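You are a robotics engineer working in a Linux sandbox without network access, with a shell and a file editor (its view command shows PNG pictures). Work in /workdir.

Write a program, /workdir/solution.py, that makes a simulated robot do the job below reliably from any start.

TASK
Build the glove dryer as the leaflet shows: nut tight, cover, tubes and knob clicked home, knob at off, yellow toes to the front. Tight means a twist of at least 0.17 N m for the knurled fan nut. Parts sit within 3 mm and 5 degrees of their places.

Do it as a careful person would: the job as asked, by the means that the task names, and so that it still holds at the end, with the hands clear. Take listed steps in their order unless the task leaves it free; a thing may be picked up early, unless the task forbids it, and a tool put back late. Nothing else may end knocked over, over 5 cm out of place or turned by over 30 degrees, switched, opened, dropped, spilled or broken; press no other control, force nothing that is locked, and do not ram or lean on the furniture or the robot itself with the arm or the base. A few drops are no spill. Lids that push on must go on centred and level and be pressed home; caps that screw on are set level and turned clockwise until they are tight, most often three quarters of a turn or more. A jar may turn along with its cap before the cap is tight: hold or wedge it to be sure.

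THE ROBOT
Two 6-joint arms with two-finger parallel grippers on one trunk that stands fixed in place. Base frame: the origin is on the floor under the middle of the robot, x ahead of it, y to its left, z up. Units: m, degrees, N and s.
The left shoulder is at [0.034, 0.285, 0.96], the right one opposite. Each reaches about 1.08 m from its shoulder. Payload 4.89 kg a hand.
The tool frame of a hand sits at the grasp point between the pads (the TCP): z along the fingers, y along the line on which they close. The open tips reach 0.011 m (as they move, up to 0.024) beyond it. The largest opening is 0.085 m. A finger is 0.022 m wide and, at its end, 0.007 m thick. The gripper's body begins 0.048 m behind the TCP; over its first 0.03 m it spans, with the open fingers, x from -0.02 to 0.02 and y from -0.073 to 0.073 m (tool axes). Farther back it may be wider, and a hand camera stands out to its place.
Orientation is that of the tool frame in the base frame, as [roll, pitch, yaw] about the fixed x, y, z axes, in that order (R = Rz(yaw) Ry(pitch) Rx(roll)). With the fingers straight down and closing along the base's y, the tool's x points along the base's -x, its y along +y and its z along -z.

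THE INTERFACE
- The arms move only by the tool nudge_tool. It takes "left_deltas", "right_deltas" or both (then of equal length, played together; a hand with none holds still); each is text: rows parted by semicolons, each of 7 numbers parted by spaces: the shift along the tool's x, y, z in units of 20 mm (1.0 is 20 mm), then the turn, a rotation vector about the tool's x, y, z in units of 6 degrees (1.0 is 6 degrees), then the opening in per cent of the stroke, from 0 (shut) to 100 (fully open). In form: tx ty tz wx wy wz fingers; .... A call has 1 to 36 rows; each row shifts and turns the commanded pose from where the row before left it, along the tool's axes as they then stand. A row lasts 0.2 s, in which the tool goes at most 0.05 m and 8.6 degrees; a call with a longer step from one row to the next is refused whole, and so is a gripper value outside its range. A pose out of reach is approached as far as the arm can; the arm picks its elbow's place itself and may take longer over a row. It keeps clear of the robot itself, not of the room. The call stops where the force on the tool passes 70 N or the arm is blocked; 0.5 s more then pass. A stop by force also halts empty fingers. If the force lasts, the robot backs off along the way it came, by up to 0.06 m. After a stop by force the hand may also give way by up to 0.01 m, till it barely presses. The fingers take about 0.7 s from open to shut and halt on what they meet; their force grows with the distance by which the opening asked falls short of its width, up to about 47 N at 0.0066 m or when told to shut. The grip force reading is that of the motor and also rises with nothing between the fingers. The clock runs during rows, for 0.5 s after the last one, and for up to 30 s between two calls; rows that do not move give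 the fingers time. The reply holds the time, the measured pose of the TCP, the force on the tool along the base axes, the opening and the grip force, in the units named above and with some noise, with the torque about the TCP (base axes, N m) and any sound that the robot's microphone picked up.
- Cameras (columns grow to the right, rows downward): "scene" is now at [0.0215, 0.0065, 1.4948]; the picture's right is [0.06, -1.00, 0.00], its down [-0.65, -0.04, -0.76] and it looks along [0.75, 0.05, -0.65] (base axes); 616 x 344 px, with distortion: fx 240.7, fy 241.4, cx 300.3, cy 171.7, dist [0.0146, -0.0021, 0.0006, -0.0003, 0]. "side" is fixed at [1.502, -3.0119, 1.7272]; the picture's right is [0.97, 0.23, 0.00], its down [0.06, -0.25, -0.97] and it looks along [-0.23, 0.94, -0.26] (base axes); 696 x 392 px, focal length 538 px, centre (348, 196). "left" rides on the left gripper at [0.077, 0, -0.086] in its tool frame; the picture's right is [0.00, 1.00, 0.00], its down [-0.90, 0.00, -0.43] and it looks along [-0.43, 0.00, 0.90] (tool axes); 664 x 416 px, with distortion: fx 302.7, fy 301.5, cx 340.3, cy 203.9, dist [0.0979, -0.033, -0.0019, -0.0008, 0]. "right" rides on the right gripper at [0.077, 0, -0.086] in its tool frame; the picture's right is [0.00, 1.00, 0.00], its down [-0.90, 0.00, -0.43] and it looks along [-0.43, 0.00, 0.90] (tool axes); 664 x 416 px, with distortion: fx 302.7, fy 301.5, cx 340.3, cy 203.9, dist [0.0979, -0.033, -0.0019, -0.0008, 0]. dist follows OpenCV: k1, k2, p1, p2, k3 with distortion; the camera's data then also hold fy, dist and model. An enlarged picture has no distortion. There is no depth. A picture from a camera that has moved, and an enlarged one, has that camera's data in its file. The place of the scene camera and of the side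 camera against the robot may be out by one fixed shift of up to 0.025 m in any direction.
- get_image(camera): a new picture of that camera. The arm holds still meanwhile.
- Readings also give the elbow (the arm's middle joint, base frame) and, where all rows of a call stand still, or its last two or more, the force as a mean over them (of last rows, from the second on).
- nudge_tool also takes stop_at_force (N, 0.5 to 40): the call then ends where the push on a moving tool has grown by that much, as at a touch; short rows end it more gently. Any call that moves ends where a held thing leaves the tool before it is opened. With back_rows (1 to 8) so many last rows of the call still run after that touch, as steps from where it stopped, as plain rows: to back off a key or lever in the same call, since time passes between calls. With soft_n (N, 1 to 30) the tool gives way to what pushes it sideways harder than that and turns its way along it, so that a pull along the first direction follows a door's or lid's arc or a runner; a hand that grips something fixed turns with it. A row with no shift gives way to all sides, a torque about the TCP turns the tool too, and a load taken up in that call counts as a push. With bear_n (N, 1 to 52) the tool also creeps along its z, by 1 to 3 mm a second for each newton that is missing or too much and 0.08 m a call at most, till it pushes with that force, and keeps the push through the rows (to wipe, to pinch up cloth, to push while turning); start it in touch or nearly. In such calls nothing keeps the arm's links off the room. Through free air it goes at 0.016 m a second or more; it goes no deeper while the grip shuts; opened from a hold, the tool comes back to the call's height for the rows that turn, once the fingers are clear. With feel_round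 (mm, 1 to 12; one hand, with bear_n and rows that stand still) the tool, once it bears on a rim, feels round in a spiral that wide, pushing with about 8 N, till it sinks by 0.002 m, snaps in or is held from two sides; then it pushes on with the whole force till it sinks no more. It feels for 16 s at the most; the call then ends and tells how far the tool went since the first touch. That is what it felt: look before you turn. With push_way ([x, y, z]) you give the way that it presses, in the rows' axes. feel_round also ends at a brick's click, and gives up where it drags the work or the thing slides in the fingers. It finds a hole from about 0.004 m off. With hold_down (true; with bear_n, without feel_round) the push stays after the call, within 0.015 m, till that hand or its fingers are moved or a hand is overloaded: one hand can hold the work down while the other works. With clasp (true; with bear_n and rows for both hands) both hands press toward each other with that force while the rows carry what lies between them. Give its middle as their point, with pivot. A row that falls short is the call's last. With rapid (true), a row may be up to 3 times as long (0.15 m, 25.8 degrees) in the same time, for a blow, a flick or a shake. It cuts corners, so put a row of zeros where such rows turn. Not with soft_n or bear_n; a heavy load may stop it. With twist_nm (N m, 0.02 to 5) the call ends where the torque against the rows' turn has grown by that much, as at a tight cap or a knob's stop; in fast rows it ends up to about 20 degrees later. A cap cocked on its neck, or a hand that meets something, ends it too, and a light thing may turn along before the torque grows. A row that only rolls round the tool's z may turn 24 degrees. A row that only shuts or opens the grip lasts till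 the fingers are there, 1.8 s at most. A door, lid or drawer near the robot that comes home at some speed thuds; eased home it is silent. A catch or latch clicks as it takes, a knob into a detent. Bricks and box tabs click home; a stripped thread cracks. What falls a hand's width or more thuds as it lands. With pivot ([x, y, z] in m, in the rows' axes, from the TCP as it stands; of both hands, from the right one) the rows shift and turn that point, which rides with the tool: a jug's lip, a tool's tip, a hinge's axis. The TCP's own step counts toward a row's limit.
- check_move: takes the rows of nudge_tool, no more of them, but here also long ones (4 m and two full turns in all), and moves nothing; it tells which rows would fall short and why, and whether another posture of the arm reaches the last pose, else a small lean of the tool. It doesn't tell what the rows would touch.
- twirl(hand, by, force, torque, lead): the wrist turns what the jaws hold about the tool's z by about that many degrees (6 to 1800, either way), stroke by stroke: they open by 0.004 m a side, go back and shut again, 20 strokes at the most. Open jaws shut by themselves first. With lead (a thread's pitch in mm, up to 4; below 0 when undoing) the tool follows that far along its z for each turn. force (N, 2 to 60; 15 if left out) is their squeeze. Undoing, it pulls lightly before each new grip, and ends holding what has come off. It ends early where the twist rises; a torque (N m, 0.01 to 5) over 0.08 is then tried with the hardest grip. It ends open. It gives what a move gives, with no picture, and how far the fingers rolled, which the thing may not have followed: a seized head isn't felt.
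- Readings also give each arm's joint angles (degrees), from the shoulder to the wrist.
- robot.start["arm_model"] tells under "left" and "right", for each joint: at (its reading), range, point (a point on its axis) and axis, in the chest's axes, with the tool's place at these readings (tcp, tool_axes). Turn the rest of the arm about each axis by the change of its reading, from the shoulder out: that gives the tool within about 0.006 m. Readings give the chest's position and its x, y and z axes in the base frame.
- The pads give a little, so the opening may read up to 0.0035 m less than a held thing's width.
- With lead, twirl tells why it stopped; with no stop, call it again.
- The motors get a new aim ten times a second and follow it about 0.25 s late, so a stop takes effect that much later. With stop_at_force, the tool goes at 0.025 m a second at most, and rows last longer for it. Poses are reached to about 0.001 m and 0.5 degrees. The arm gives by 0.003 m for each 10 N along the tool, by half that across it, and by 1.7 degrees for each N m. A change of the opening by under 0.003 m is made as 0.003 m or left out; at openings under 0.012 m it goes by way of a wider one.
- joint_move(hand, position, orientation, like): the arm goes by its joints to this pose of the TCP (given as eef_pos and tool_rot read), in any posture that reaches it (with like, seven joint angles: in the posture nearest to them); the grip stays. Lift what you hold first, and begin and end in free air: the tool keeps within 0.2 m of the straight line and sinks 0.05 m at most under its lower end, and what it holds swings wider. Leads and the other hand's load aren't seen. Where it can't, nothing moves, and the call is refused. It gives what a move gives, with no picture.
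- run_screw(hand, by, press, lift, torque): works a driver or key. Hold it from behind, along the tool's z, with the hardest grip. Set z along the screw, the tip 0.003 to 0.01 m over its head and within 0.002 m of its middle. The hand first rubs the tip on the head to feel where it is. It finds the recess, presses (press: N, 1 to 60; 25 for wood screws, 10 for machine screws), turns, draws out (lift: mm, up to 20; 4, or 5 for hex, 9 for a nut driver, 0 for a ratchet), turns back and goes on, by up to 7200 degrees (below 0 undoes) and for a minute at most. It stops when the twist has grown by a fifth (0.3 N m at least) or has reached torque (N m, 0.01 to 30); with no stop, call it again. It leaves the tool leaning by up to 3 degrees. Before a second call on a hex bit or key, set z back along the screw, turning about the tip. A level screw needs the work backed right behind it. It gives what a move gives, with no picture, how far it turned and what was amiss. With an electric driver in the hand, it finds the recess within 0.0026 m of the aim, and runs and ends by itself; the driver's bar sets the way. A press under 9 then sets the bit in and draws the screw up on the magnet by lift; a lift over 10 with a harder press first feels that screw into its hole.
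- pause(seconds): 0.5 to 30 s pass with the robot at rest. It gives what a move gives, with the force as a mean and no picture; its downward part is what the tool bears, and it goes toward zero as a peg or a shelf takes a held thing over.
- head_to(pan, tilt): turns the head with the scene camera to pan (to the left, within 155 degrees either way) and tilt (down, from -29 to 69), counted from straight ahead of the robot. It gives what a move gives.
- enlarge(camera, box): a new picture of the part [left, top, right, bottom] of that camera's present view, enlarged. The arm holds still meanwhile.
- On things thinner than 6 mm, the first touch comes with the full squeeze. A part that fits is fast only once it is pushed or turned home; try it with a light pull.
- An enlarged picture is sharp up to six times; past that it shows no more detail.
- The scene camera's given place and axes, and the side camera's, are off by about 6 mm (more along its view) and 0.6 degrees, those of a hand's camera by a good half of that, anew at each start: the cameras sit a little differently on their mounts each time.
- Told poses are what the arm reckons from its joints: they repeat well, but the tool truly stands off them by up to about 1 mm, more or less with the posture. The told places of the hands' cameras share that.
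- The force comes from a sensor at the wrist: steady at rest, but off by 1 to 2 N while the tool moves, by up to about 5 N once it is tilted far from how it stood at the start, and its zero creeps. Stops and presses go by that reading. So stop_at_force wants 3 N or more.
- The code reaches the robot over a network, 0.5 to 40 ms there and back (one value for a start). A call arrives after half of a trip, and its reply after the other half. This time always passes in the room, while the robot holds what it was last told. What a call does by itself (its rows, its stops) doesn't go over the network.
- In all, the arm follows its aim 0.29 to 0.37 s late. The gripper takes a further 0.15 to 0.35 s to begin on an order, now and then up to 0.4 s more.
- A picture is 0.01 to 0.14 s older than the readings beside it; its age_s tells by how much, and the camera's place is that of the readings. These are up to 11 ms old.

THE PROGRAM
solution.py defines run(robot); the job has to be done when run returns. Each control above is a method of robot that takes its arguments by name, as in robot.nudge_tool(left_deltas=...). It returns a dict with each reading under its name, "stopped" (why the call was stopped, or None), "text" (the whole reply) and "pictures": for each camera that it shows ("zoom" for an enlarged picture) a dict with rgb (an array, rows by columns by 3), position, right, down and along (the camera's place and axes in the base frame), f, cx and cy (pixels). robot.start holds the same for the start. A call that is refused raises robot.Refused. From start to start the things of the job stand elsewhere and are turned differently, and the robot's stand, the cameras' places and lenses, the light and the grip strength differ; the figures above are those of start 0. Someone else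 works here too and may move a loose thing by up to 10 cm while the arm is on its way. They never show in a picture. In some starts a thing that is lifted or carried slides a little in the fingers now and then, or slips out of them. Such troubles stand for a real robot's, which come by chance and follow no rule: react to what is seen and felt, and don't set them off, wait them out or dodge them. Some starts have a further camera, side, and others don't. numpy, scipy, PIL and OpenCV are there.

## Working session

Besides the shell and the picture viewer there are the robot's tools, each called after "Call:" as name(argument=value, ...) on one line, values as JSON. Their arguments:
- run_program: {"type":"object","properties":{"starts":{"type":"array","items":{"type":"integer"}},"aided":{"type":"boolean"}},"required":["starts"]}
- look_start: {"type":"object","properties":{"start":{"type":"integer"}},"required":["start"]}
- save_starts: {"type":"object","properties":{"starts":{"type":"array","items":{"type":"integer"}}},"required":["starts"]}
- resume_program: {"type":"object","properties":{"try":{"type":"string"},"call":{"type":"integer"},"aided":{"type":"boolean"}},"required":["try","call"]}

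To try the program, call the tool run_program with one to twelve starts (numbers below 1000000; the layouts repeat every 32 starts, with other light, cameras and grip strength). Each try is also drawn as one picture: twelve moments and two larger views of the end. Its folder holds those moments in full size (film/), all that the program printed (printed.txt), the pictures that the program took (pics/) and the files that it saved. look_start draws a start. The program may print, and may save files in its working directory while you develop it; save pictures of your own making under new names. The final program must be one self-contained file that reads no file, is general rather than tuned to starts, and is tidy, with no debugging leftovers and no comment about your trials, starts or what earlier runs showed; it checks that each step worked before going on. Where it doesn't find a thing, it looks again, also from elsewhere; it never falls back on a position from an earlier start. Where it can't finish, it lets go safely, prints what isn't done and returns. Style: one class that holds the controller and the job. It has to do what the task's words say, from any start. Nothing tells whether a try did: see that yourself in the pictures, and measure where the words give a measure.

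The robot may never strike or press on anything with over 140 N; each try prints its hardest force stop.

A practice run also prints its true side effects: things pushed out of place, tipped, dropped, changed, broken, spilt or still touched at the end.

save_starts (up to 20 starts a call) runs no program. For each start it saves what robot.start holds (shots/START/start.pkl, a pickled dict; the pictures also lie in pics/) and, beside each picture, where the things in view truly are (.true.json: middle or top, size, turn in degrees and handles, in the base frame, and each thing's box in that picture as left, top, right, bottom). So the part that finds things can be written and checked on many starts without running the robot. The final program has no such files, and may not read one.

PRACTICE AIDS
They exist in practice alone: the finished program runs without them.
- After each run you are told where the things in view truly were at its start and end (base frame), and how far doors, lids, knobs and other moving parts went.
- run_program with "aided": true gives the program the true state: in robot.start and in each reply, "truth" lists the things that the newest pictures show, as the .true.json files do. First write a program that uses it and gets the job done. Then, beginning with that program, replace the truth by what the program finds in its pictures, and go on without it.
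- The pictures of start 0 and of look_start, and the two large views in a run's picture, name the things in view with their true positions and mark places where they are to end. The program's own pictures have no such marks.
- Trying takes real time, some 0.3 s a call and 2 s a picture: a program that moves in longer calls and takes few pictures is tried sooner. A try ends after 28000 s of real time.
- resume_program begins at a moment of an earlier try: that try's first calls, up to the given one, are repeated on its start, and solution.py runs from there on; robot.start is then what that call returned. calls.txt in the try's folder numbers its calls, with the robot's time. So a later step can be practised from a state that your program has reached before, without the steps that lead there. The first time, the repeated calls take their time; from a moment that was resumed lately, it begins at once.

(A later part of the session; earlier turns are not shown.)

View /tmp/a.png

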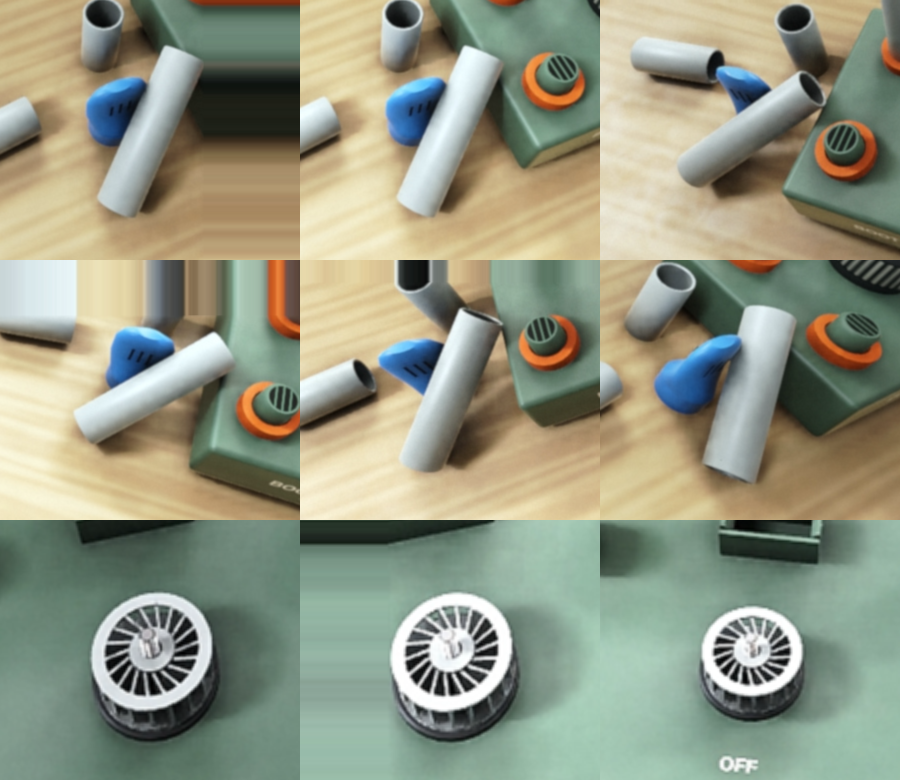

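```bash
cd /workdir && sed -n 29,232p src/e_plan.py; sed -n 60,111p src/c_parts.py; sed -n 150,166p src/c_parts.py; sed -n 181,250p src/c_parts.py
```

```text
    centres[:, :FINGER_BALLS, 2] += 5 * MM
    room = room_at(scene, centres, radii)
    fingers = np.where(over_table[:, :FINGER_BALLS] > 0.5 * MM, room[:, :FINGER_BALLS], 0)
    return fingers.min(1), np.minimum(room, over_table)[:, FINGER_BALLS:].min(1)


def shortfall(values, enough, scale):
    return (np.maximum(enough - values, 0) / scale) ** 2


def tool_costs(scene, hand, tools, holds, lift, slack=0.0):
    """How awkward it is to come to each tool pose with its grip and to lift from there.

    The cost is infinite where the arm does not reach, or where the hand lacks more room than slack.
    """
    backs = np.reshape([(0, grip.clear / 2, grip.clear, grip.back) for grip in holds], (-1, 4)).T
    stations = np.concatenate([[shift(0, 0, lift) @ tools], tools @ shift(0, 0, -backs)])
    joints, usable, chains = solve_arm(hand, stations)
    costs, usable = np.full(len(tools), np.inf), np.flatnonzero(usable[:-1].all(0))
    if len(usable):
        balls, joints = np.stack([holds[k].balls for k in usable]), joints[0, usable]
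        fingers, body = np.min([clearances(scene, at[usable], chain[usable], balls)
                                for at, chain in zip(stations, chains)], 0)
        elbow, bend, roll = joints[:, 2], np.abs(joints[:, 4] - 90), np.abs(joints[:, 5])
        cost = (((180 - lean(tools[usable])) / 35) ** 2 + shortfall(elbow, 28, 12) + shortfall(elbow, 12, 3)
                + 0.001 * roll + shortfall(-roll, -150, 25) + shortfall(-bend, -45, 15)
                + shortfall(fingers, 7 * MM, 2.5 * MM) + shortfall(body, 18 * MM, 7 * MM))
        costs[usable] = np.where((fingers + slack > 1.5 * MM) & (body + slack > 2 * MM), cost, np.inf)
    return costs


def grip_costs(scene, hand, part_kind, holds, poses, lift, as_it_is=False):
    """For each pose of a part and each grip: how awkward it is, and which of the part's spins suits it best."""
    alike = poses[:, None] @ part_kind.spins[:1 if as_it_is else None]
    grip_poses = np.stack([grip.pose for grip in holds])
    jaws_slope, fingers_slope = (alike[..., 2, :3] @ grip_poses[:, :3, axis].T for axis in (1, 2))
    costs = np.full(jaws_slope.shape, np.inf)
    sensible = np.argwhere((np.abs(jaws_slope) < (0.9 if as_it_is else 0.4)) & (fingers_slope < -0.15))
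    for first in range(0, len(sensible), 2000):
        pose, spin, grip = sensible[first:first + 2000].T
        tools = alike[pose, spin] @ grip_poses[grip]
        costs[pose, spin, grip] = tool_costs(scene, hand, tools, [holds[k] for k in grip], lift)
        # A flat part is hard to locate from a camera that sees it edge-on.
        if part_kind.mesh.centre[2] < 10 * MM:
            costs[pose, spin, grip] += shortfall(tools[:, 2, :3] @ CAMERA_MOUNT[:3, 3], 0.06, 0.03)
    return costs.min(1), costs.argmin(1)


def options(scene, part_kind, poses, lift=0.014, holds=None):
    """grip_costs for these holds or all of a kind's grips, with the left hand and then with the right one."""
    holds = holds or part_kind.grips
    both = [grip_costs(scene, hand, part_kind, holds, poses, lift) for hand in HANDS]
    costs, spins = (np.concatenate(halves, 1) for halves in zip(*both))
    return Record(poses=poses, costs=costs + [grip.penalty for grip in holds * 2], spins=spins)


def pick_cost(scene, part_kind, pose):
    return options(scene, part_kind, pose[None]).costs.min()


def best_hold(scene, part_kind, holds, poses, lift):
    """The hand and grip that suit a part best at all of these poses, and its first pose spun to suit; or None."""
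    found = options(scene, part_kind, np.stack(poses), lift, holds)
    choice = np.argmin(found.costs.sum(0))
    if np.isinf(found.costs[:, choice]).any():
        return None
    return HANDS[choice // len(holds)], holds[choice % len(holds)], poses[0] @ part_kind.spins[found.spins[0, choice]]


def site_options(scene, place, base):
    found = options(scene, place.kind, (base @ place.pose)[None], place.travel + 5 * MM)
    if place.kind is NUT:
        found.costs[:, [lean(grip.pose) < 177 for grip in NUT.grips * 2]] = np.inf
    return found


def rest_like(part_kind, pose):
    """The way to rest that a part has at this pose."""
    return rest_on(part_kind.mesh, shift(*-pose[:3, 3]) @ pose, 360)


def resting_places(scene, part_kind, rest, count):
    """Poses in that rest on free spots of the table that both arms reach as well as may be."""
    points = grid_points(scene.table.height + 0.01)[::4, ::4].reshape(-1, 3)
    room = np.minimum(room_at(scene, points), cell_values(scene.table.edge, points))
    room -= norm(apply(rest.pose, part_kind.mesh.corners)[:, :2]).max()
    farther = np.maximum(*(norm((points - shoulder_of(hand))[:, :2]) for hand in HANDS))
    worth = np.where(room > 0.012, 3 * np.minimum(room, 0.06) - np.maximum(farther, 0.78), -np.inf)
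    spots = []
    while len(spots) < count and np.isfinite(worth.max()):
        spots.append(shift(*points[np.argmax(worth), :2], scene.table.height))
        worth[norm(points - spots[-1][:3, 3]) < 0.07] = -np.inf
    turns = turn("z", np.arange(0, rest.period or 1, 30))
    return (np.reshape(spots, (-1, 1, 4, 4)) @ turns @ rest.pose).reshape(-1, 4, 4)


def plan_move(scene, part, place, base, by_way_of_table=False):
    """The first move on the easiest way to bring a part to its place: straight there, or to a new grip."""
    part_kind = part.kind
    states = [options(scene, part_kind, part.pose[None], part.lift), site_options(scene, place, base)]
    least = states[0].costs.min() + states[1].costs.min() + MOVE_COST
    move = first_move(part_kind, states, by_way_of_table)
    for rest, count in zip(part_kind.rests[:3], (6, 3, 3)):
        detour = MOVE_COST * (1 if rest is part_kind.rests[0] else 1.8)
        if move.cost > least + detour and abs(lean(rest.pose) - 180) > 1:
            states.append(options(scene, part_kind, resting_places(scene, part_kind, rest, count)))
            move = first_move(part_kind, states, by_way_of_table)
    move.part, move.place = part, place if move.final else None
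    return move


def first_move(part_kind, states, by_way_of_table):
    """The first link of the cheapest chain of grips that leads from the first state to the second."""
    poses, costs, spins = map(np.concatenate, zip(*((state.poses, state.costs, state.spins) for state in states)))
    shared = costs[:, np.isfinite(costs).sum(0) > 1]
    links = np.array([(row + shared).min(1, initial=np.inf) for row in shared]) + MOVE_COST
    links[:, 0] = np.inf
    if by_way_of_table:
        links[0, 1] = np.inf
    to_go = np.where(np.arange(len(costs)) == 1, 0, np.inf)
    for _ in range(3):
        to_go = np.minimum(to_go, (links + to_go).min(1))
    target = np.argmin(links[0] + to_go)
    choice = np.argmin(costs[0] + costs[target])
    hand, grip = divmod(choice, len(part_kind.grips))
    start, end = (poses[state] @ part_kind.spins[spins[state, choice]] for state in (0, target))
    cost = links[0, target] + to_go[target]
    return Record(cost=cost, effort=costs[0, choice] if np.isfinite(cost) else cost, hand=HANDS[hand],
                  grip=part_kind.grips[grip], start=start, end=end, final=target == 1)


def lattice(*axes):
    return np.array(list(itertools.product(*axes)), float)


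def pinches(part, hand, near=None):
    """Grips by the finger ends on any two opposite sides of a part, also askew, as far as that hand reaches.

    They are sought coarsely all round, or finely near one of them.
    """
    mesh, found = part.kind.mesh, []
    points, normals = surface_points(mesh, np.arange(len(mesh.areas)), 2500)
    middle = apply(part.pose, [mesh.centre])[0]
    if near:
        ways = near.way + lattice((-7, 0, 7), (-3, -1, 2), (-9, 0, 9))
        grid = near.tip + lattice(range(-6, 7, 3), range(-4, 5, 2)) * MM
    else:
        ways = lattice(range(-45, 31, 15), range(25, 56, 5), (0, 167, 193))
        grid = lattice(range(-60, 61, 6), range(-60, 25, 4)) * MM
    for yaw, tilt, roll in ways:
        frame = shift(*middle) @ hand_down(heading(middle - shoulder_of(hand)) + yaw, tilt) @ turn("z", roll)
        tips = grid[solve_arm(hand, frame @ shift(grid[:, 0], 0, grid[:, 1] - 25 * MM))[1]]
        frame = inverse(part.pose) @ frame
        x, y, z = apply(inverse(frame), points).T
        for tip_x, tip_z in tips:
            between = np.flatnonzero((np.abs(x - tip_x) < 8 * MM) & (np.abs(z - tip_z + 18 * MM) < 15 * MM))
            if len(between) < 25:
                continue
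            low, high = y[between].min(), y[between].max()
            first, second = (between[np.abs(y[between] - end) < 1.2 * MM] for end in (low, high))
            inward, outward = -unit(normals[first].mean(0)), unit(normals[second].mean(0))
            across = unit(inward + outward)
            taper, skew = np.degrees(np.arccos(np.clip([inward @ outward, across @ frame[:3, 1]], -1, 1)))
            if taper < 35 and skew < 33 and high - low < STROKE - 12 * MM:
                width = min((points[second].mean(0) - points[first].mean(0)) @ across, high - low)
                penalty = 3 + (skew / 20) ** 2 + (taper / 15) ** 2 + shortfall(len(between), 120, 60)
                found.append(Record(pose=frame @ shift(tip_x, (low + high) / 2, tip_z - finger_reach(width)),
                                    width=width, opening=min(round(high - low + PLAY + skew / 3 * MM, 3), STROKE),
                                    squeeze=part.kind.grips[0].squeeze, penalty=penalty,
                                    way=(yaw, tilt, roll), tip=(tip_x, tip_z)))
    return [grip for grip in found if clears_part(fitted(grip, mesh), part.kind.lumps)]


def pinch_costs(scene, part, hand, holds, slack=0.0):
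    tools = part.pose @ np.reshape([grip.pose for grip in holds], (-1, 4, 4))
    return tool_costs(scene, hand, tools, holds, part.lift, slack) + [grip.penalty for grip in holds]


def good_pinches(scene, part, hand):
    """The finely sought pinches round those that nearly or really fit into the scene."""
    holds, seeds = pinches(part, hand), {}
    costs = pinch_costs(scene, part, hand, holds, 6 * MM)
    for k in np.argsort(costs)[:np.isfinite(costs).sum()]:
        seeds.setdefault(holds[k].way, holds[k])
    return [grip for seed in list(seeds.values())[:4] for grip in [seed, *pinches(part, hand, seed)]]


def plan_fetch(scene, part):
    """A move that brings a part which is too far away for a proper grip to a nearer spot of the table."""
    ends, best = resting_places(scene, part.kind, rest_like(part.kind, part.pose), 4), Record(cost=np.inf)
    for hand in HANDS:
        holds = good_pinches(scene, part, hand)
        efforts = pinch_costs(scene, part, hand, holds)
        for k in np.argsort(efforts)[:5]:
            setting_down = tool_costs(scene, hand, ends @ holds[k].pose, [holds[k]] * len(ends), part.lift)
            costs = efforts[k] + setting_down + 2 * MOVE_COST
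            if costs.min(initial=np.inf) < best.cost:
                best = Record(cost=costs.min(), effort=efforts[k], hand=hand, grip=holds[k], part=part,
                              start=part.pose, end=ends[np.argmin(costs)], place=None)
    return best


def plan_slide(table, dryer, parts, part):
    """Two shifts of the dryer along its sides after which a part that it screens can be fetched; none if in vain."""

def grips(width, height, depth, yaws, tilts=range(-90, 91, 10), at_y=0, squeeze=0, penalty=0.0):
    """Ways to pinch a part at that height, so deep between the pads, from above or from a side.

    Near the foot a tilted finger is shifted or raised, so that its corner stays off the table.
    """
    found = []
    for yaw, tilt in itertools.product(yaws, tilts):
        slant = np.clip(1.5 * np.sin(np.radians(2 * tilt)), -1, 1)
        shifts = [(0, 0, 0.0)] if height > 15 or not tilt % 90 else [(2, -5, 0.0), (5.5, 0, 1.5)]
        for rise, aside, shallow in shifts:
            pinch = shift(0, at_y * MM, (height + rise * abs(slant)) * MM) @ hand_down(yaw, tilt)
            found.append(Record(pose=pinch @ shift(aside * slant * MM, 0, depth * MM - finger_reach(width * MM)),
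                                width=width * MM, opening=min(width * MM + PLAY, STROKE), squeeze=squeeze * MM,
                                penalty=penalty + shallow))
    return found


def flip(height):
    """The turn that stands a part which is so high on its head."""
    return shift(0, 0, height * MM) @ ON_HEAD


def flipped(holds, height):
    return [Record(**{**vars(grip), "pose": flip(height) @ grip.pose}) for grip in holds]


def from_both_ends(holds, height):
    return holds + flipped(holds, height)


def fitted(grip, mesh):
    """A grip with the hand's shape, and how far the hand draws back to be clear of the part and to view it."""
    grip.balls = hand_balls(grip.opening)
    grip.clear = finger_reach(grip.opening) - apply(inverse(grip.pose), mesh.corners)[:, 2].min() + 5 * MM
    grip.back = max(0.06, grip.clear + 0.02)
    return grip


def clears_part(grip, lumps):
    """Whether the open hand can come up to the grip without touching the part itself."""
    stations = grip.pose @ shift(0, 0, -np.arange(0, 0.05, 0.008))
    return (distance_to(lumps, apply(stations, grip.balls[:, :3])) - grip.balls[:, 3]).min() > 2.5 * MM


def rest_on(mesh, tipped, period, wobble=0):
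    """A way to rest on a level top. It looks the same after a turn by period; wobble is its doubt in degrees."""
    corners = apply(tipped, mesh.corners)
    middle = (corners.min(0) + corners.max(0)) / 2 * (lean(tipped) > 1)
    return Record(pose=shift(-middle[0], -middle[1], -corners[:, 2].min()) @ tipped, period=period, wobble=wobble)


    return loft([(at, radius + oval, radius - oval, 0) for at, radius in rings], paint)


def tube_kind(name, length):
    holds = grips(36, length - 26, 10, [0]) + grips(36, length - 14, 5, [0], penalty=1.0)
    return kind(name, "plain", [ring(18, 15.1, length, "plain")], [lump(18, 18, 0, length)], holds, push=37,
                presses=grips(26, length + 4, 4, [0]), two_ended=True, tumbles=[(ON_SIDE, 180)])


BASE = base_kind()
FAN = kind("fan", "plain",
           [loft([(0, 3), (0, 21), (18, 21), (18, 16), (18, 8.1), (18, 3), (0, 3)],
                 "plain blades plain blades plain plain")],
           [lump(21, 21, 0, 18)], from_both_ends(grips(42, 6, 4, [0]), 18), tumbles=[(ON_SIDE, 360), (ON_HEAD, 0)])
NUT = kind("fan nut", "yellow",
           [loft([(0, 3), (0, 9), (1, 9), (1, 12), (11, 12), (11, 3), (0, 3)], "brass")],
           [lump(12, 12, 0, 11)], from_both_ends(grips(24.5, 6, 4, [0]), 11), push=6, tumbles=[(ON_SIDE, 180)])
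                 grips(16, 32, 7, ACROSS_Y) + grips(36, 32, 4, ACROSS_X), period=180, push=37, two_ended=True,
                 tumbles=[(ON_SIDE, 180), (turn("x", 90), 180)])
COLLAR = kind("collar", "orange", [ring(24, 15.3, 12, "orange", 1.3)], [lump(24, 24, 0, 12)],
              grips(48, 6.5, 4, [0], squeeze=44.5), push=5, two_ended=True, tumbles=[(ON_SIDE, 180)],
              squashed=[ring(24, 15.3, 12, "orange", 1.3, oval=1.4)])
SHORT_TUBE, LONG_TUBE = tube_kind("short tube", SHORT), tube_kind("long tube", LONG)
GLOVE = kind("glove nozzle", "blue",
             [loft([(0, 0), (0, 22), (20, 22), (30, 23.6, 16.3, 0), (44, 26.7, 9, 0), (68, 26.7, 7.6, 0),
                    (78, 22, 6.3, 0), (83, 13, 5, 0), (83, 0)], "blue")],
             [lump(22, 22, 0, 28), lump(27, 10, 28, 83)],
             grips(17, 60, 10, ACROSS_Y) + grips(53.5, 58, 8, ACROSS_X, penalty=1.0)
             + grips(44, 14, 5, ALL_ROUND, penalty=1.0), period=180, tumbles=[(turn("x", 100), 360, 8)])
BOOT = kind("boot nozzle", "yellow",
            [loft([(0, 0), (0, 22), (20, 22), (32, 21.5, 23.3, -2), (44, 21, 30.8, -10.7), (54, 19.5, 35, -17),
                   (58.5, 16.6, 32.6, -17), (60, 14, 30, -17), (60, 0, 0, -17)], "yellow")]
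            + [patch(9, 1.3, "stripe", (0, y, 60.1)) for y in range(2, -39, -8)],
            [lump(22, 22, 0, 38), lump(21, 35, 38, 60, at=(0, -16))],
            grips(43, 35, 9, ACROSS_X) + grips(41, 52, 6, ACROSS_X, at_y=-17, penalty=1.0)
            + grips(70, 52, 6, ACROSS_Y, at_y=-17, penalty=2.0)
            + grips(44, 16, 5, ALL_ROUND, penalty=1.0) + flipped(grips(44, 50, 6, ACROSS_X + ACROSS_Y), 60),
            period=360, tumbles=[(ON_SIDE, 360, 8), (turn("y", -90), 360, 8), (ON_HEAD, 360, 3)])


def site(part_kind, x, y, seat, entry):
    """A part's place on the base: its foot rests at the height seat and first meets its mate at entry.

    A filled place is felt_home if its part slid all the way down under a light push, fast once the part
    has clicked or is screwed on, and checked once its views have shown the part to sit right;
    mends counts how often the part was pushed or turned for that.
    """
    return Record(kind=part_kind, pose=shift(x * MM, y * MM, seat * MM), travel=(entry - seat) * MM,
                  filled=False, felt_home=False, fast=False, checked=False, views=[], close_up=None, mends=0)


def leaflet_steps():
    """The places to fill, step by step as the leaflet orders them."""
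    return [[site(FAN, 0, 0, 65, 94)],
            [site(NUT, 0, 0, 83, 94)],
            [site(FILTER, 0, 0, DECK, 94)],
            [site(COVER, 0, 0, DECK, 99)],
            [site(KNOB, 0, -68, DECK, 71), site(CARTRIDGE, 0, 72, DECK, 79)],
            [site(COLLAR, x, y, DECK, 91) for x, y in FRONT_SPIGOTS + REAR_SPIGOTS],
            [site(SHORT_TUBE, x, y, 73, 91) for x, y in FRONT_SPIGOTS]
            + [site(LONG_TUBE, x, y, 73, 91) for x, y in REAR_SPIGOTS],
            [site(GLOVE, x, y, 53 + SHORT, 73 + SHORT) for x, y in FRONT_SPIGOTS]
            + [site(BOOT, x, y, 53 + LONG, 73 + LONG) for x, y in REAR_SPIGOTS]]
```

```bash
cd /workdir; wc -l src/*.py; cat src/a_geom.py src/b_*.py
```

```text
   151 src/a_geom.py
   218 src/b_mesh.py
   226 src/c_parts.py
   444 src/d_find.py
   338 src/e_plan.py
   750 src/f_job.py
  2127 total
"""Builds the glove dryer as its leaflet shows.

The hand cameras survey the table, and meshes of the parts are fitted to the pictures. Each part is then
picked with a planned grip, measured in the fingers, lowered into its place by feel, seated, and checked.
"""
import functools
import itertools
from types import SimpleNamespace as Record

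import cv2
import numpy as np
from scipy.spatial.transform import Rotation

MM = 0.001
HANDS = ("left", "right")


# --------------------------------------------------------------------------------------
# Poses: 4 x 4 matrices, angles in degrees. Most functions also take stacks of them.
# --------------------------------------------------------------------------------------

def shift(x=0.0, y=0.0, z=0.0):
    x, y, z = np.broadcast_arrays(x, y, z)
    pose = np.tile(np.eye(4), x.shape + (1, 1))
    pose[..., :3, 3] = np.stack([x, y, z], -1)
    return pose


def turn(axis, degrees):
    angle = np.radians(degrees)
    i, j = {"x": (1, 2), "y": (2, 0), "z": (0, 1)}[axis]
    pose = np.tile(np.eye(4), np.shape(angle) + (1, 1))
    pose[..., i, i] = pose[..., j, j] = np.cos(angle)
    pose[..., j, i] = np.sin(angle)
    pose[..., i, j] = -np.sin(angle)
    return pose


def twist(values):
    """The pose with this shift (m) and rotation vector (degrees)."""
    pose = shift(*values[:3])
    pose[:3, :3] = Rotation.from_rotvec(values[3:6], degrees=True).as_matrix()
    return pose


def untwist(pose):
    return np.r_[pose[:3, 3], Rotation.from_matrix(pose[:3, :3]).as_rotvec(degrees=True)]


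def inverse(pose):
    return np.linalg.inv(pose)


def apply(pose, points):
    """The points (n x 3) moved by a pose, or by each pose of a stack."""
    return np.asarray(points) @ np.swapaxes(pose[..., :3, :3], -1, -2) + pose[..., None, :3, 3]


def norm(vectors):
    return np.linalg.norm(vectors, axis=-1)


def unit(vectors):
    return vectors / np.maximum(norm(vectors), 1e-12)[..., None]


def dot(first, second):
    return (first * second).sum(-1)


def wrap(degrees, period=360.0):
    return (degrees + period / 2) % period - period / 2


def heading(vector):
    return np.degrees(np.arctan2(vector[..., 1], vector[..., 0]))


def lean(pose):
    """The angle between a pose's z axis and the vertical."""
    return np.degrees(np.arccos(np.clip(pose[..., 2, 2], -1, 1)))


def hand_down(yaw=0.0, tilt=0.0):
    """Fingers down, then tipped toward the heading yaw; the camera is on the side facing away."""
    return turn("z", yaw) @ turn("y", 180.0 - np.asarray(tilt, float))


# --------------------------------------------------------------------------------------
# The arms. The left one is the mirror image of the right one.
# --------------------------------------------------------------------------------------

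ARM_ROOT = np.array([0.06, -0.42, 0.96])
UPPER_ARM, FOREARM, WRIST_ASIDE, WRIST_AHEAD, HAND_LENGTH = 0.425, 0.392, 0.134, 0.0998, 0.2422
JOINT_LOW = np.array([-100.0, -60.0, 6.0, -40.0, 22.0, -171.0])
JOINT_HIGH = np.array([100.0, 105.0, 150.0, 265.0, 158.0, 171.0])
MIRROR = np.diag([1.0, -1.0, 1.0, 1.0])
UP = np.array([0.0, 0.0, 1.0])


def as_right_arm(hand, pose):
    return MIRROR @ pose @ MIRROR if hand == "left" else pose


def shoulder_of(hand):
    return as_right_arm(hand, shift(*ARM_ROOT))[:3, 3]


def arm_plane(point, aside):
    """Swing angle and axes of the arm's plane when the point lies so far to the side of it."""
    offset = point - ARM_ROOT
    swing = np.arctan2(offset[..., 1], offset[..., 0]) - np.arcsin(
        np.clip(aside / np.maximum(norm(offset[..., :2]), 1e-6), -1, 1))
    ahead = np.stack([np.cos(swing), np.sin(swing), 0 * swing], -1)
    return swing, ahead, np.cross(UP, ahead)


def solve_arm(hand, pose):
    """Joint angles for tool poses, whether they are usable, and the chain of joint centres."""
    pose = as_right_arm(hand, pose)
    tool_x, tool_z = pose[..., :3, 0], pose[..., :3, 2]
    wrist3 = pose[..., :3, 3] - HAND_LENGTH * tool_z
    swing, ahead, left = arm_plane(wrist3, WRIST_ASIDE)
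    bend = np.arccos(np.clip(dot(tool_z, left), -1, 1))
    pitch = np.arctan2(dot(tool_z, ahead), -tool_z[..., 2])
    link = np.cos(pitch)[..., None] * ahead + np.sin(pitch)[..., None] * UP
    roll = np.arctan2(dot(np.cross(-link, tool_x), tool_z), dot(-link, tool_x))
    wrist2 = wrist3 - WRIST_AHEAD * link
    wrist1 = wrist2 - WRIST_ASIDE * left
    out, high = dot(wrist1 - ARM_ROOT, ahead), wrist1[..., 2] - ARM_ROOT[2]
    cosine = (out ** 2 + high ** 2 - UPPER_ARM ** 2 - FOREARM ** 2) / (2 * UPPER_ARM * FOREARM)
    elbow = np.arccos(np.clip(cosine, -1, 1))
    shoulder = np.arctan2(out, high) - np.arctan2(FOREARM * np.sin(elbow),
                                                  UPPER_ARM + FOREARM * np.cos(elbow))
    joints = np.degrees(np.stack([swing, shoulder, elbow, shoulder + elbow + pitch, bend, roll], -1))
    usable = ((joints > JOINT_LOW) & (joints < JOINT_HIGH)).all(-1)
    middle = ARM_ROOT + UPPER_ARM * (np.sin(shoulder)[..., None] * ahead + np.cos(shoulder)[..., None] * UP)
    chain = np.stack([middle, wrist1, wrist2, wrist3], -2)
    return joints, usable, chain * [1, -1, 1] if hand == "left" else chain


def blend(hand, start, end, shares):
    """Tool poses on the straight line from start to end, the wrist's joints turning evenly."""
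    ends = np.stack([start, end])
    joints = solve_arm(hand, ends)[0]
    wrists = np.stack([joints[:, 3] - joints[:, 1] - joints[:, 2], joints[:, 4], joints[:, 5]], -1)
    values = np.hstack([as_right_arm(hand, ends)[:, :3, 3], wrists])
    x, y, z, pitch, bend, roll = (values[0] + np.outer(shares, values[1] - values[0])).T
    swing = arm_plane(np.stack([x, y, z], -1), WRIST_ASIDE + HAND_LENGTH * np.cos(np.radians(bend)))[0]
    poses = shift(x, y, z) @ hand_down(np.degrees(swing), pitch) @ turn("x", bend - 90) @ turn("z", roll)
    return as_right_arm(hand, poses)


# --------------------------------------------------------------------------------------
# Shapes: meshes for seeing, lumps for keeping clear. Measures are given in millimetres.
# --------------------------------------------------------------------------------------

def loft(rings, paint, at=(0, 0, 0), sides=40):
    """A skin through level rings, listed up the outside and down the inside.

    A ring is (height, radius) or (height, half width in x, half width in y, shift in y).
    There is one paint for all, or one for each band. With four sides the rings are rectangles.
    """
    angles = (np.arange(sides) + 0.5) * 2 * np.pi / sides
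    circle = np.stack([np.cos(angles), np.sin(angles)], -1) * (2 ** 0.5 if sides == 4 else 1)
    corners = []
    for ring in rings:
        height, half_x, half_y, centre_y = ring if len(ring) == 4 else (*ring, ring[1], 0)
        corners.append(np.c_[circle * [half_x, half_y] + [0, centre_y], np.full(sides, height)] + at)
    paints = paint.split()
    triangles, painted = [], []
    for band, (low, high) in enumerate(zip(corners, corners[1:])):
        low_next, high_next = np.roll(low, -1, 0), np.roll(high, -1, 0)
        triangles += [np.stack([low, low_next, high_next], 1), np.stack([low, high_next, high], 1)]
        painted += [paints[band % len(paints)]] * (2 * sides)
    return np.concatenate(triangles) * MM, np.array(painted)


def block(half_x, half_y, bottom, top, paint, at=(0, 0, 0)):
    rings = [(bottom, 0), (bottom, half_x, half_y, 0), (top, half_x, half_y, 0), (top, 0)]
    return loft(rings, paint, at, 4)


def patch(half_x, half_y, paint, at):
    """A level rectangle of paint."""
    return loft([(0, half_x, half_y, 0), (0, 0)], paint, at, 4)


def moved(pose, skin):
    return apply(pose, skin[0]), skin[1]


def solid(*skins):
    """One mesh of several skins, with the edges that show as lines from any side."""
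    triangles = np.concatenate([skin[0] for skin in skins])
    paints = np.concatenate([skin[1] for skin in skins])
    normals = np.cross(triangles[:, 1] - triangles[:, 0], triangles[:, 2] - triangles[:, 0])
    real = norm(normals) > 1e-10
    triangles, paints, normals = triangles[real], paints[real], normals[real]
    areas, normals = norm(normals) / 2, unit(normals)
    corners, index = np.unique(triangles.reshape(-1, 3).round(7), axis=0, return_inverse=True)
    faces_at = {}
    for face, (a, b, c) in enumerate(index.reshape(-1, 3).tolist()):
        for edge in ((a, b), (b, c), (c, a)):
            faces_at.setdefault(tuple(sorted(edge)), []).append(face)
    first, second = np.array([(faces[0], faces[-1]) for faces in faces_at.values()]).T
    sharp = dot(normals[first], normals[second]) < np.cos(np.radians(40))
    return Record(skin=(triangles, paints), triangles=triangles, paints=paints, normals=normals,
                  areas=areas, corners=corners, centre=(corners.min(0) + corners.max(0)) / 2,
                  edges=corners[np.array(list(faces_at))], first=first, second=second,
                  lines=sharp | (paints[first] != paints[second]) | (first == second))


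def surface_points(mesh, faces, count):
    """Points spread evenly over these faces of a mesh, and the normals there."""
    total = np.cumsum(mesh.areas[faces])
    chosen = faces[np.searchsorted(total, total[-1] * (np.arange(count) + 0.5) / count)]
    shares = np.random.default_rng(0).dirichlet([1.5, 1.5, 1.5], count)
    return (mesh.triangles[chosen] * shares[..., None]).sum(1), mesh.normals[chosen]


def lump(half_x, half_y, bottom, top, rounding=None, at=(0, 0)):
    """A box with rounded upright edges, fully round if no rounding is given: its pose and measures."""
    rounding = min(half_x, half_y) if rounding is None else rounding
    return (shift(at[0] * MM, at[1] * MM, (bottom + top) / 2 * MM),
            np.array([half_x, half_y, (top - bottom) / 2, rounding]) * MM)


def lumps_at(pose, lumps):
    return [(pose @ place, size) for place, size in lumps]


def distance_to(lumps, points):
    """The distance from each point to the nearest lump; below zero inside one."""
    x, y, z = np.ascontiguousarray(np.moveaxis(points, -1, 0), np.float32)
    least = np.full(x.shape, 1.0, np.float32)
    for place, size in lumps:
        *halves, rounding = size.tolist()
        a, b, c = (np.abs(row[0] * x + row[1] * y + row[2] * z + row[3]) - half
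                   for row, half in zip(inverse(place).tolist(), halves))
        side = corner_distance(a + rounding, b + rounding) - rounding
        least = np.minimum(least, corner_distance(side, c))
    return least


def corner_distance(first, second):
    """The distance to a right-angled corner from the distances to its two faces."""
    outside = np.sqrt(np.maximum(first, 0) ** 2 + np.maximum(second, 0) ** 2)
    return outside + np.minimum(np.maximum(first, second), 0)


def facing(mesh, pose):
    """Which faces of a mesh, posed in the camera's frame, look toward the camera."""
    return dot(mesh.normals, inverse(pose)[:3, 3] - mesh.triangles[:, 0]) > 1e-7


def covered(points, triangles):
    """Which points lie behind a triangle, all in the camera's frame."""
    triangles = triangles[np.abs(np.linalg.det(triangles)) > 1e-14]
    if not len(triangles) or not len(points):
        return np.zeros(len(points), bool)
    a, b, c = (points.astype(np.float32) @ part
               for part in np.linalg.inv(triangles).astype(np.float32).transpose(2, 1, 0))
    behind = a + b + c > 1 + 1.2 * MM / norm(points)[:, None]
    return ((a > 0) & (b > 0) & (c > 0) & behind).any(1)


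# --------------------------------------------------------------------------------------
# Fitting meshes to the edges in pictures
# --------------------------------------------------------------------------------------

def project(view, points):
    """Pixels of points in the camera's frame."""
    return points[..., :2] / np.maximum(points[..., 2:], 0.01) * view.focal + view.centre


def in_sight(view, pixels):
    return ((pixels > 3) & (pixels < view.size - 4)).all(-1)


def sample(picture, pixels):
    flat = pixels.reshape(len(pixels), -1, 2).astype(np.float32)
    values = cv2.remap(picture, flat, None, cv2.INTER_LINEAR, borderMode=cv2.BORDER_REPLICATE)
    return values.reshape(pixels.shape[:-1] + picture.shape[2:]).astype(np.float32)


def outline(mesh, pose, view, count, screens):
    """Points on the edges of a mesh that show in a view, with their normals in the picture."""
    front = facing(mesh, pose)
    edges = mesh.edges[(front[mesh.first] != front[mesh.second]) | (mesh.lines & front[mesh.first])]
    ends = project(view, apply(pose, edges))
    lengths = np.minimum(norm(ends[:, 1] - ends[:, 0]), 2000) + 1e-9
    total = np.cumsum(lengths)
    marks = np.arange(1.0, total[-1], max(2.0, total[-1] / (12 * count))) if len(total) else np.zeros(0)
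    which = np.searchsorted(total, marks)
    share = ((total[which] - marks) / lengths[which])[:, None]
    points = edges[which, 0] * share + edges[which, 1] * (1 - share)
    keep = np.flatnonzero(in_sight(view, project(view, apply(pose, points))))
    keep = keep[::len(keep) // count + 1]
    walls = np.concatenate([apply(pose, mesh.triangles[front]), screens])
    keep = keep[~covered(apply(pose, points[keep]), walls)]
    along = unit(ends[which[keep], 1] - ends[which[keep], 0])
    return points[keep], along[:, ::-1] * [1, -1]


def edges_near(view, pixels, normals, step):
    """The four clearest edges within six steps of each pixel: offsets and strengths (0 to 1)."""
    offsets = np.arange(-8, 9) * step
    line = pixels[:, None] + offsets[:, None] * normals[:, None]
    aside = 1.5 * step * (normals[:, ::-1] * [1, -1])[:, None]
    strip = sum(sample(view.pyramid[step], (line + k * aside) / step) for k in (-1, 0, 1)) / 3
    slope = norm(strip[:, 2:] - strip[:, :-2]) / (1 + strip[:, 1:-1].mean(-1) / 150)
    before, here, after = slope[:, :-2], slope[:, 1:-1], slope[:, 2:]
    peaks = np.where((here > before) & (here >= after), here, 0)
    places = offsets[2:-2] + step * 0.5 * (before - after) / np.minimum(before - 2 * here + after, -1e-3)
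    best = np.argsort(-peaks, 1)[:, :4]
    peaks = np.take_along_axis(peaks, best, 1)
    return np.where(peaks > 0, np.take_along_axis(places, best, 1), 0), peaks ** 2 / (peaks ** 2 + 14.0 ** 2)


def settle(slopes, offsets, strengths, so_far, step):
    """The change of the values (in spreads) that brings the outline's points onto edges near them."""
    def votes(changes, width):
        misses = offsets - (changes @ slopes.T)[..., None]
        return strengths * np.exp(-0.5 * (misses / (width * step)) ** 2)

    def merit(changes, width):
        return votes(changes, width).max(-1).sum(-1) - 0.5 * norm(changes + so_far) ** 2

    def descend(change, widths):
        for width in widths:
            weights = votes(change, width)
            weights /= (weights.sum(1, keepdims=True) + 0.25) * (2 * width * step) ** 2
            firmness = (slopes.T * weights.sum(1)) @ slopes + np.eye(len(change))
            change = np.linalg.solve(firmness, slopes.T @ (weights * offsets).sum(1) - so_far)
        return change

    guesses = np.random.default_rng(0).normal(size=(60, len(so_far))) * np.linspace(0, 1.2, 60)[:, None]
    changes = np.stack([descend(0 * so_far, (3.5, 3.0, 2.5, 2.0, 1.6, 1.3, 1.0, 0.8, 0.8)),
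                        descend(guesses[np.argmax(merit(guesses, 1.0))], (1.3, 1.0, 1.0, 0.8, 0.8))])
    change = changes[np.argmax(merit(changes, 0.8))]
    return change, votes(change, 1.2).max(-1).mean()


def fit(sightings, spread, steps, count):
    """The values that lay meshes best on the edges in pictures, and how well they then lie.

    A sighting has a mesh, a view, screens that hide parts of it, and place(values): the mesh's
    pose in the camera's frame. spread tells how far each value is expected to be from zero;
    steps are the pixel scales to go through, coarse to fine.
    """
    spread = np.asarray(spread, float)
    values, support, seen = np.zeros(len(spread)), 0.0, 0
    for step in steps:
        measures = []
        for sighting in sightings:
            view, pose = sighting.view, sighting.place(values)
            points, normals = outline(sighting.mesh, pose, view, count, sighting.screens)
            if len(points) > 3:
                pixels = project(view, apply(pose, points))
                nudged = np.stack([sighting.place(values + nudge) for nudge in np.diag(spread * 1e-3)])
                slopes = dot(project(view, apply(nudged, points)) - pixels, normals).T * 1e3
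                measures.append((slopes, *edges_near(view, pixels, normals, step)))
        if not measures:
            return Record(values=values, support=0.0, seen=0)
        slopes, offsets, strengths = map(np.concatenate, zip(*measures))
        change, support = settle(slopes, offsets, strengths, values / spread, step)
        values, seen = values + change * spread, len(slopes)
    return Record(values=values, support=support, seen=seen)
```

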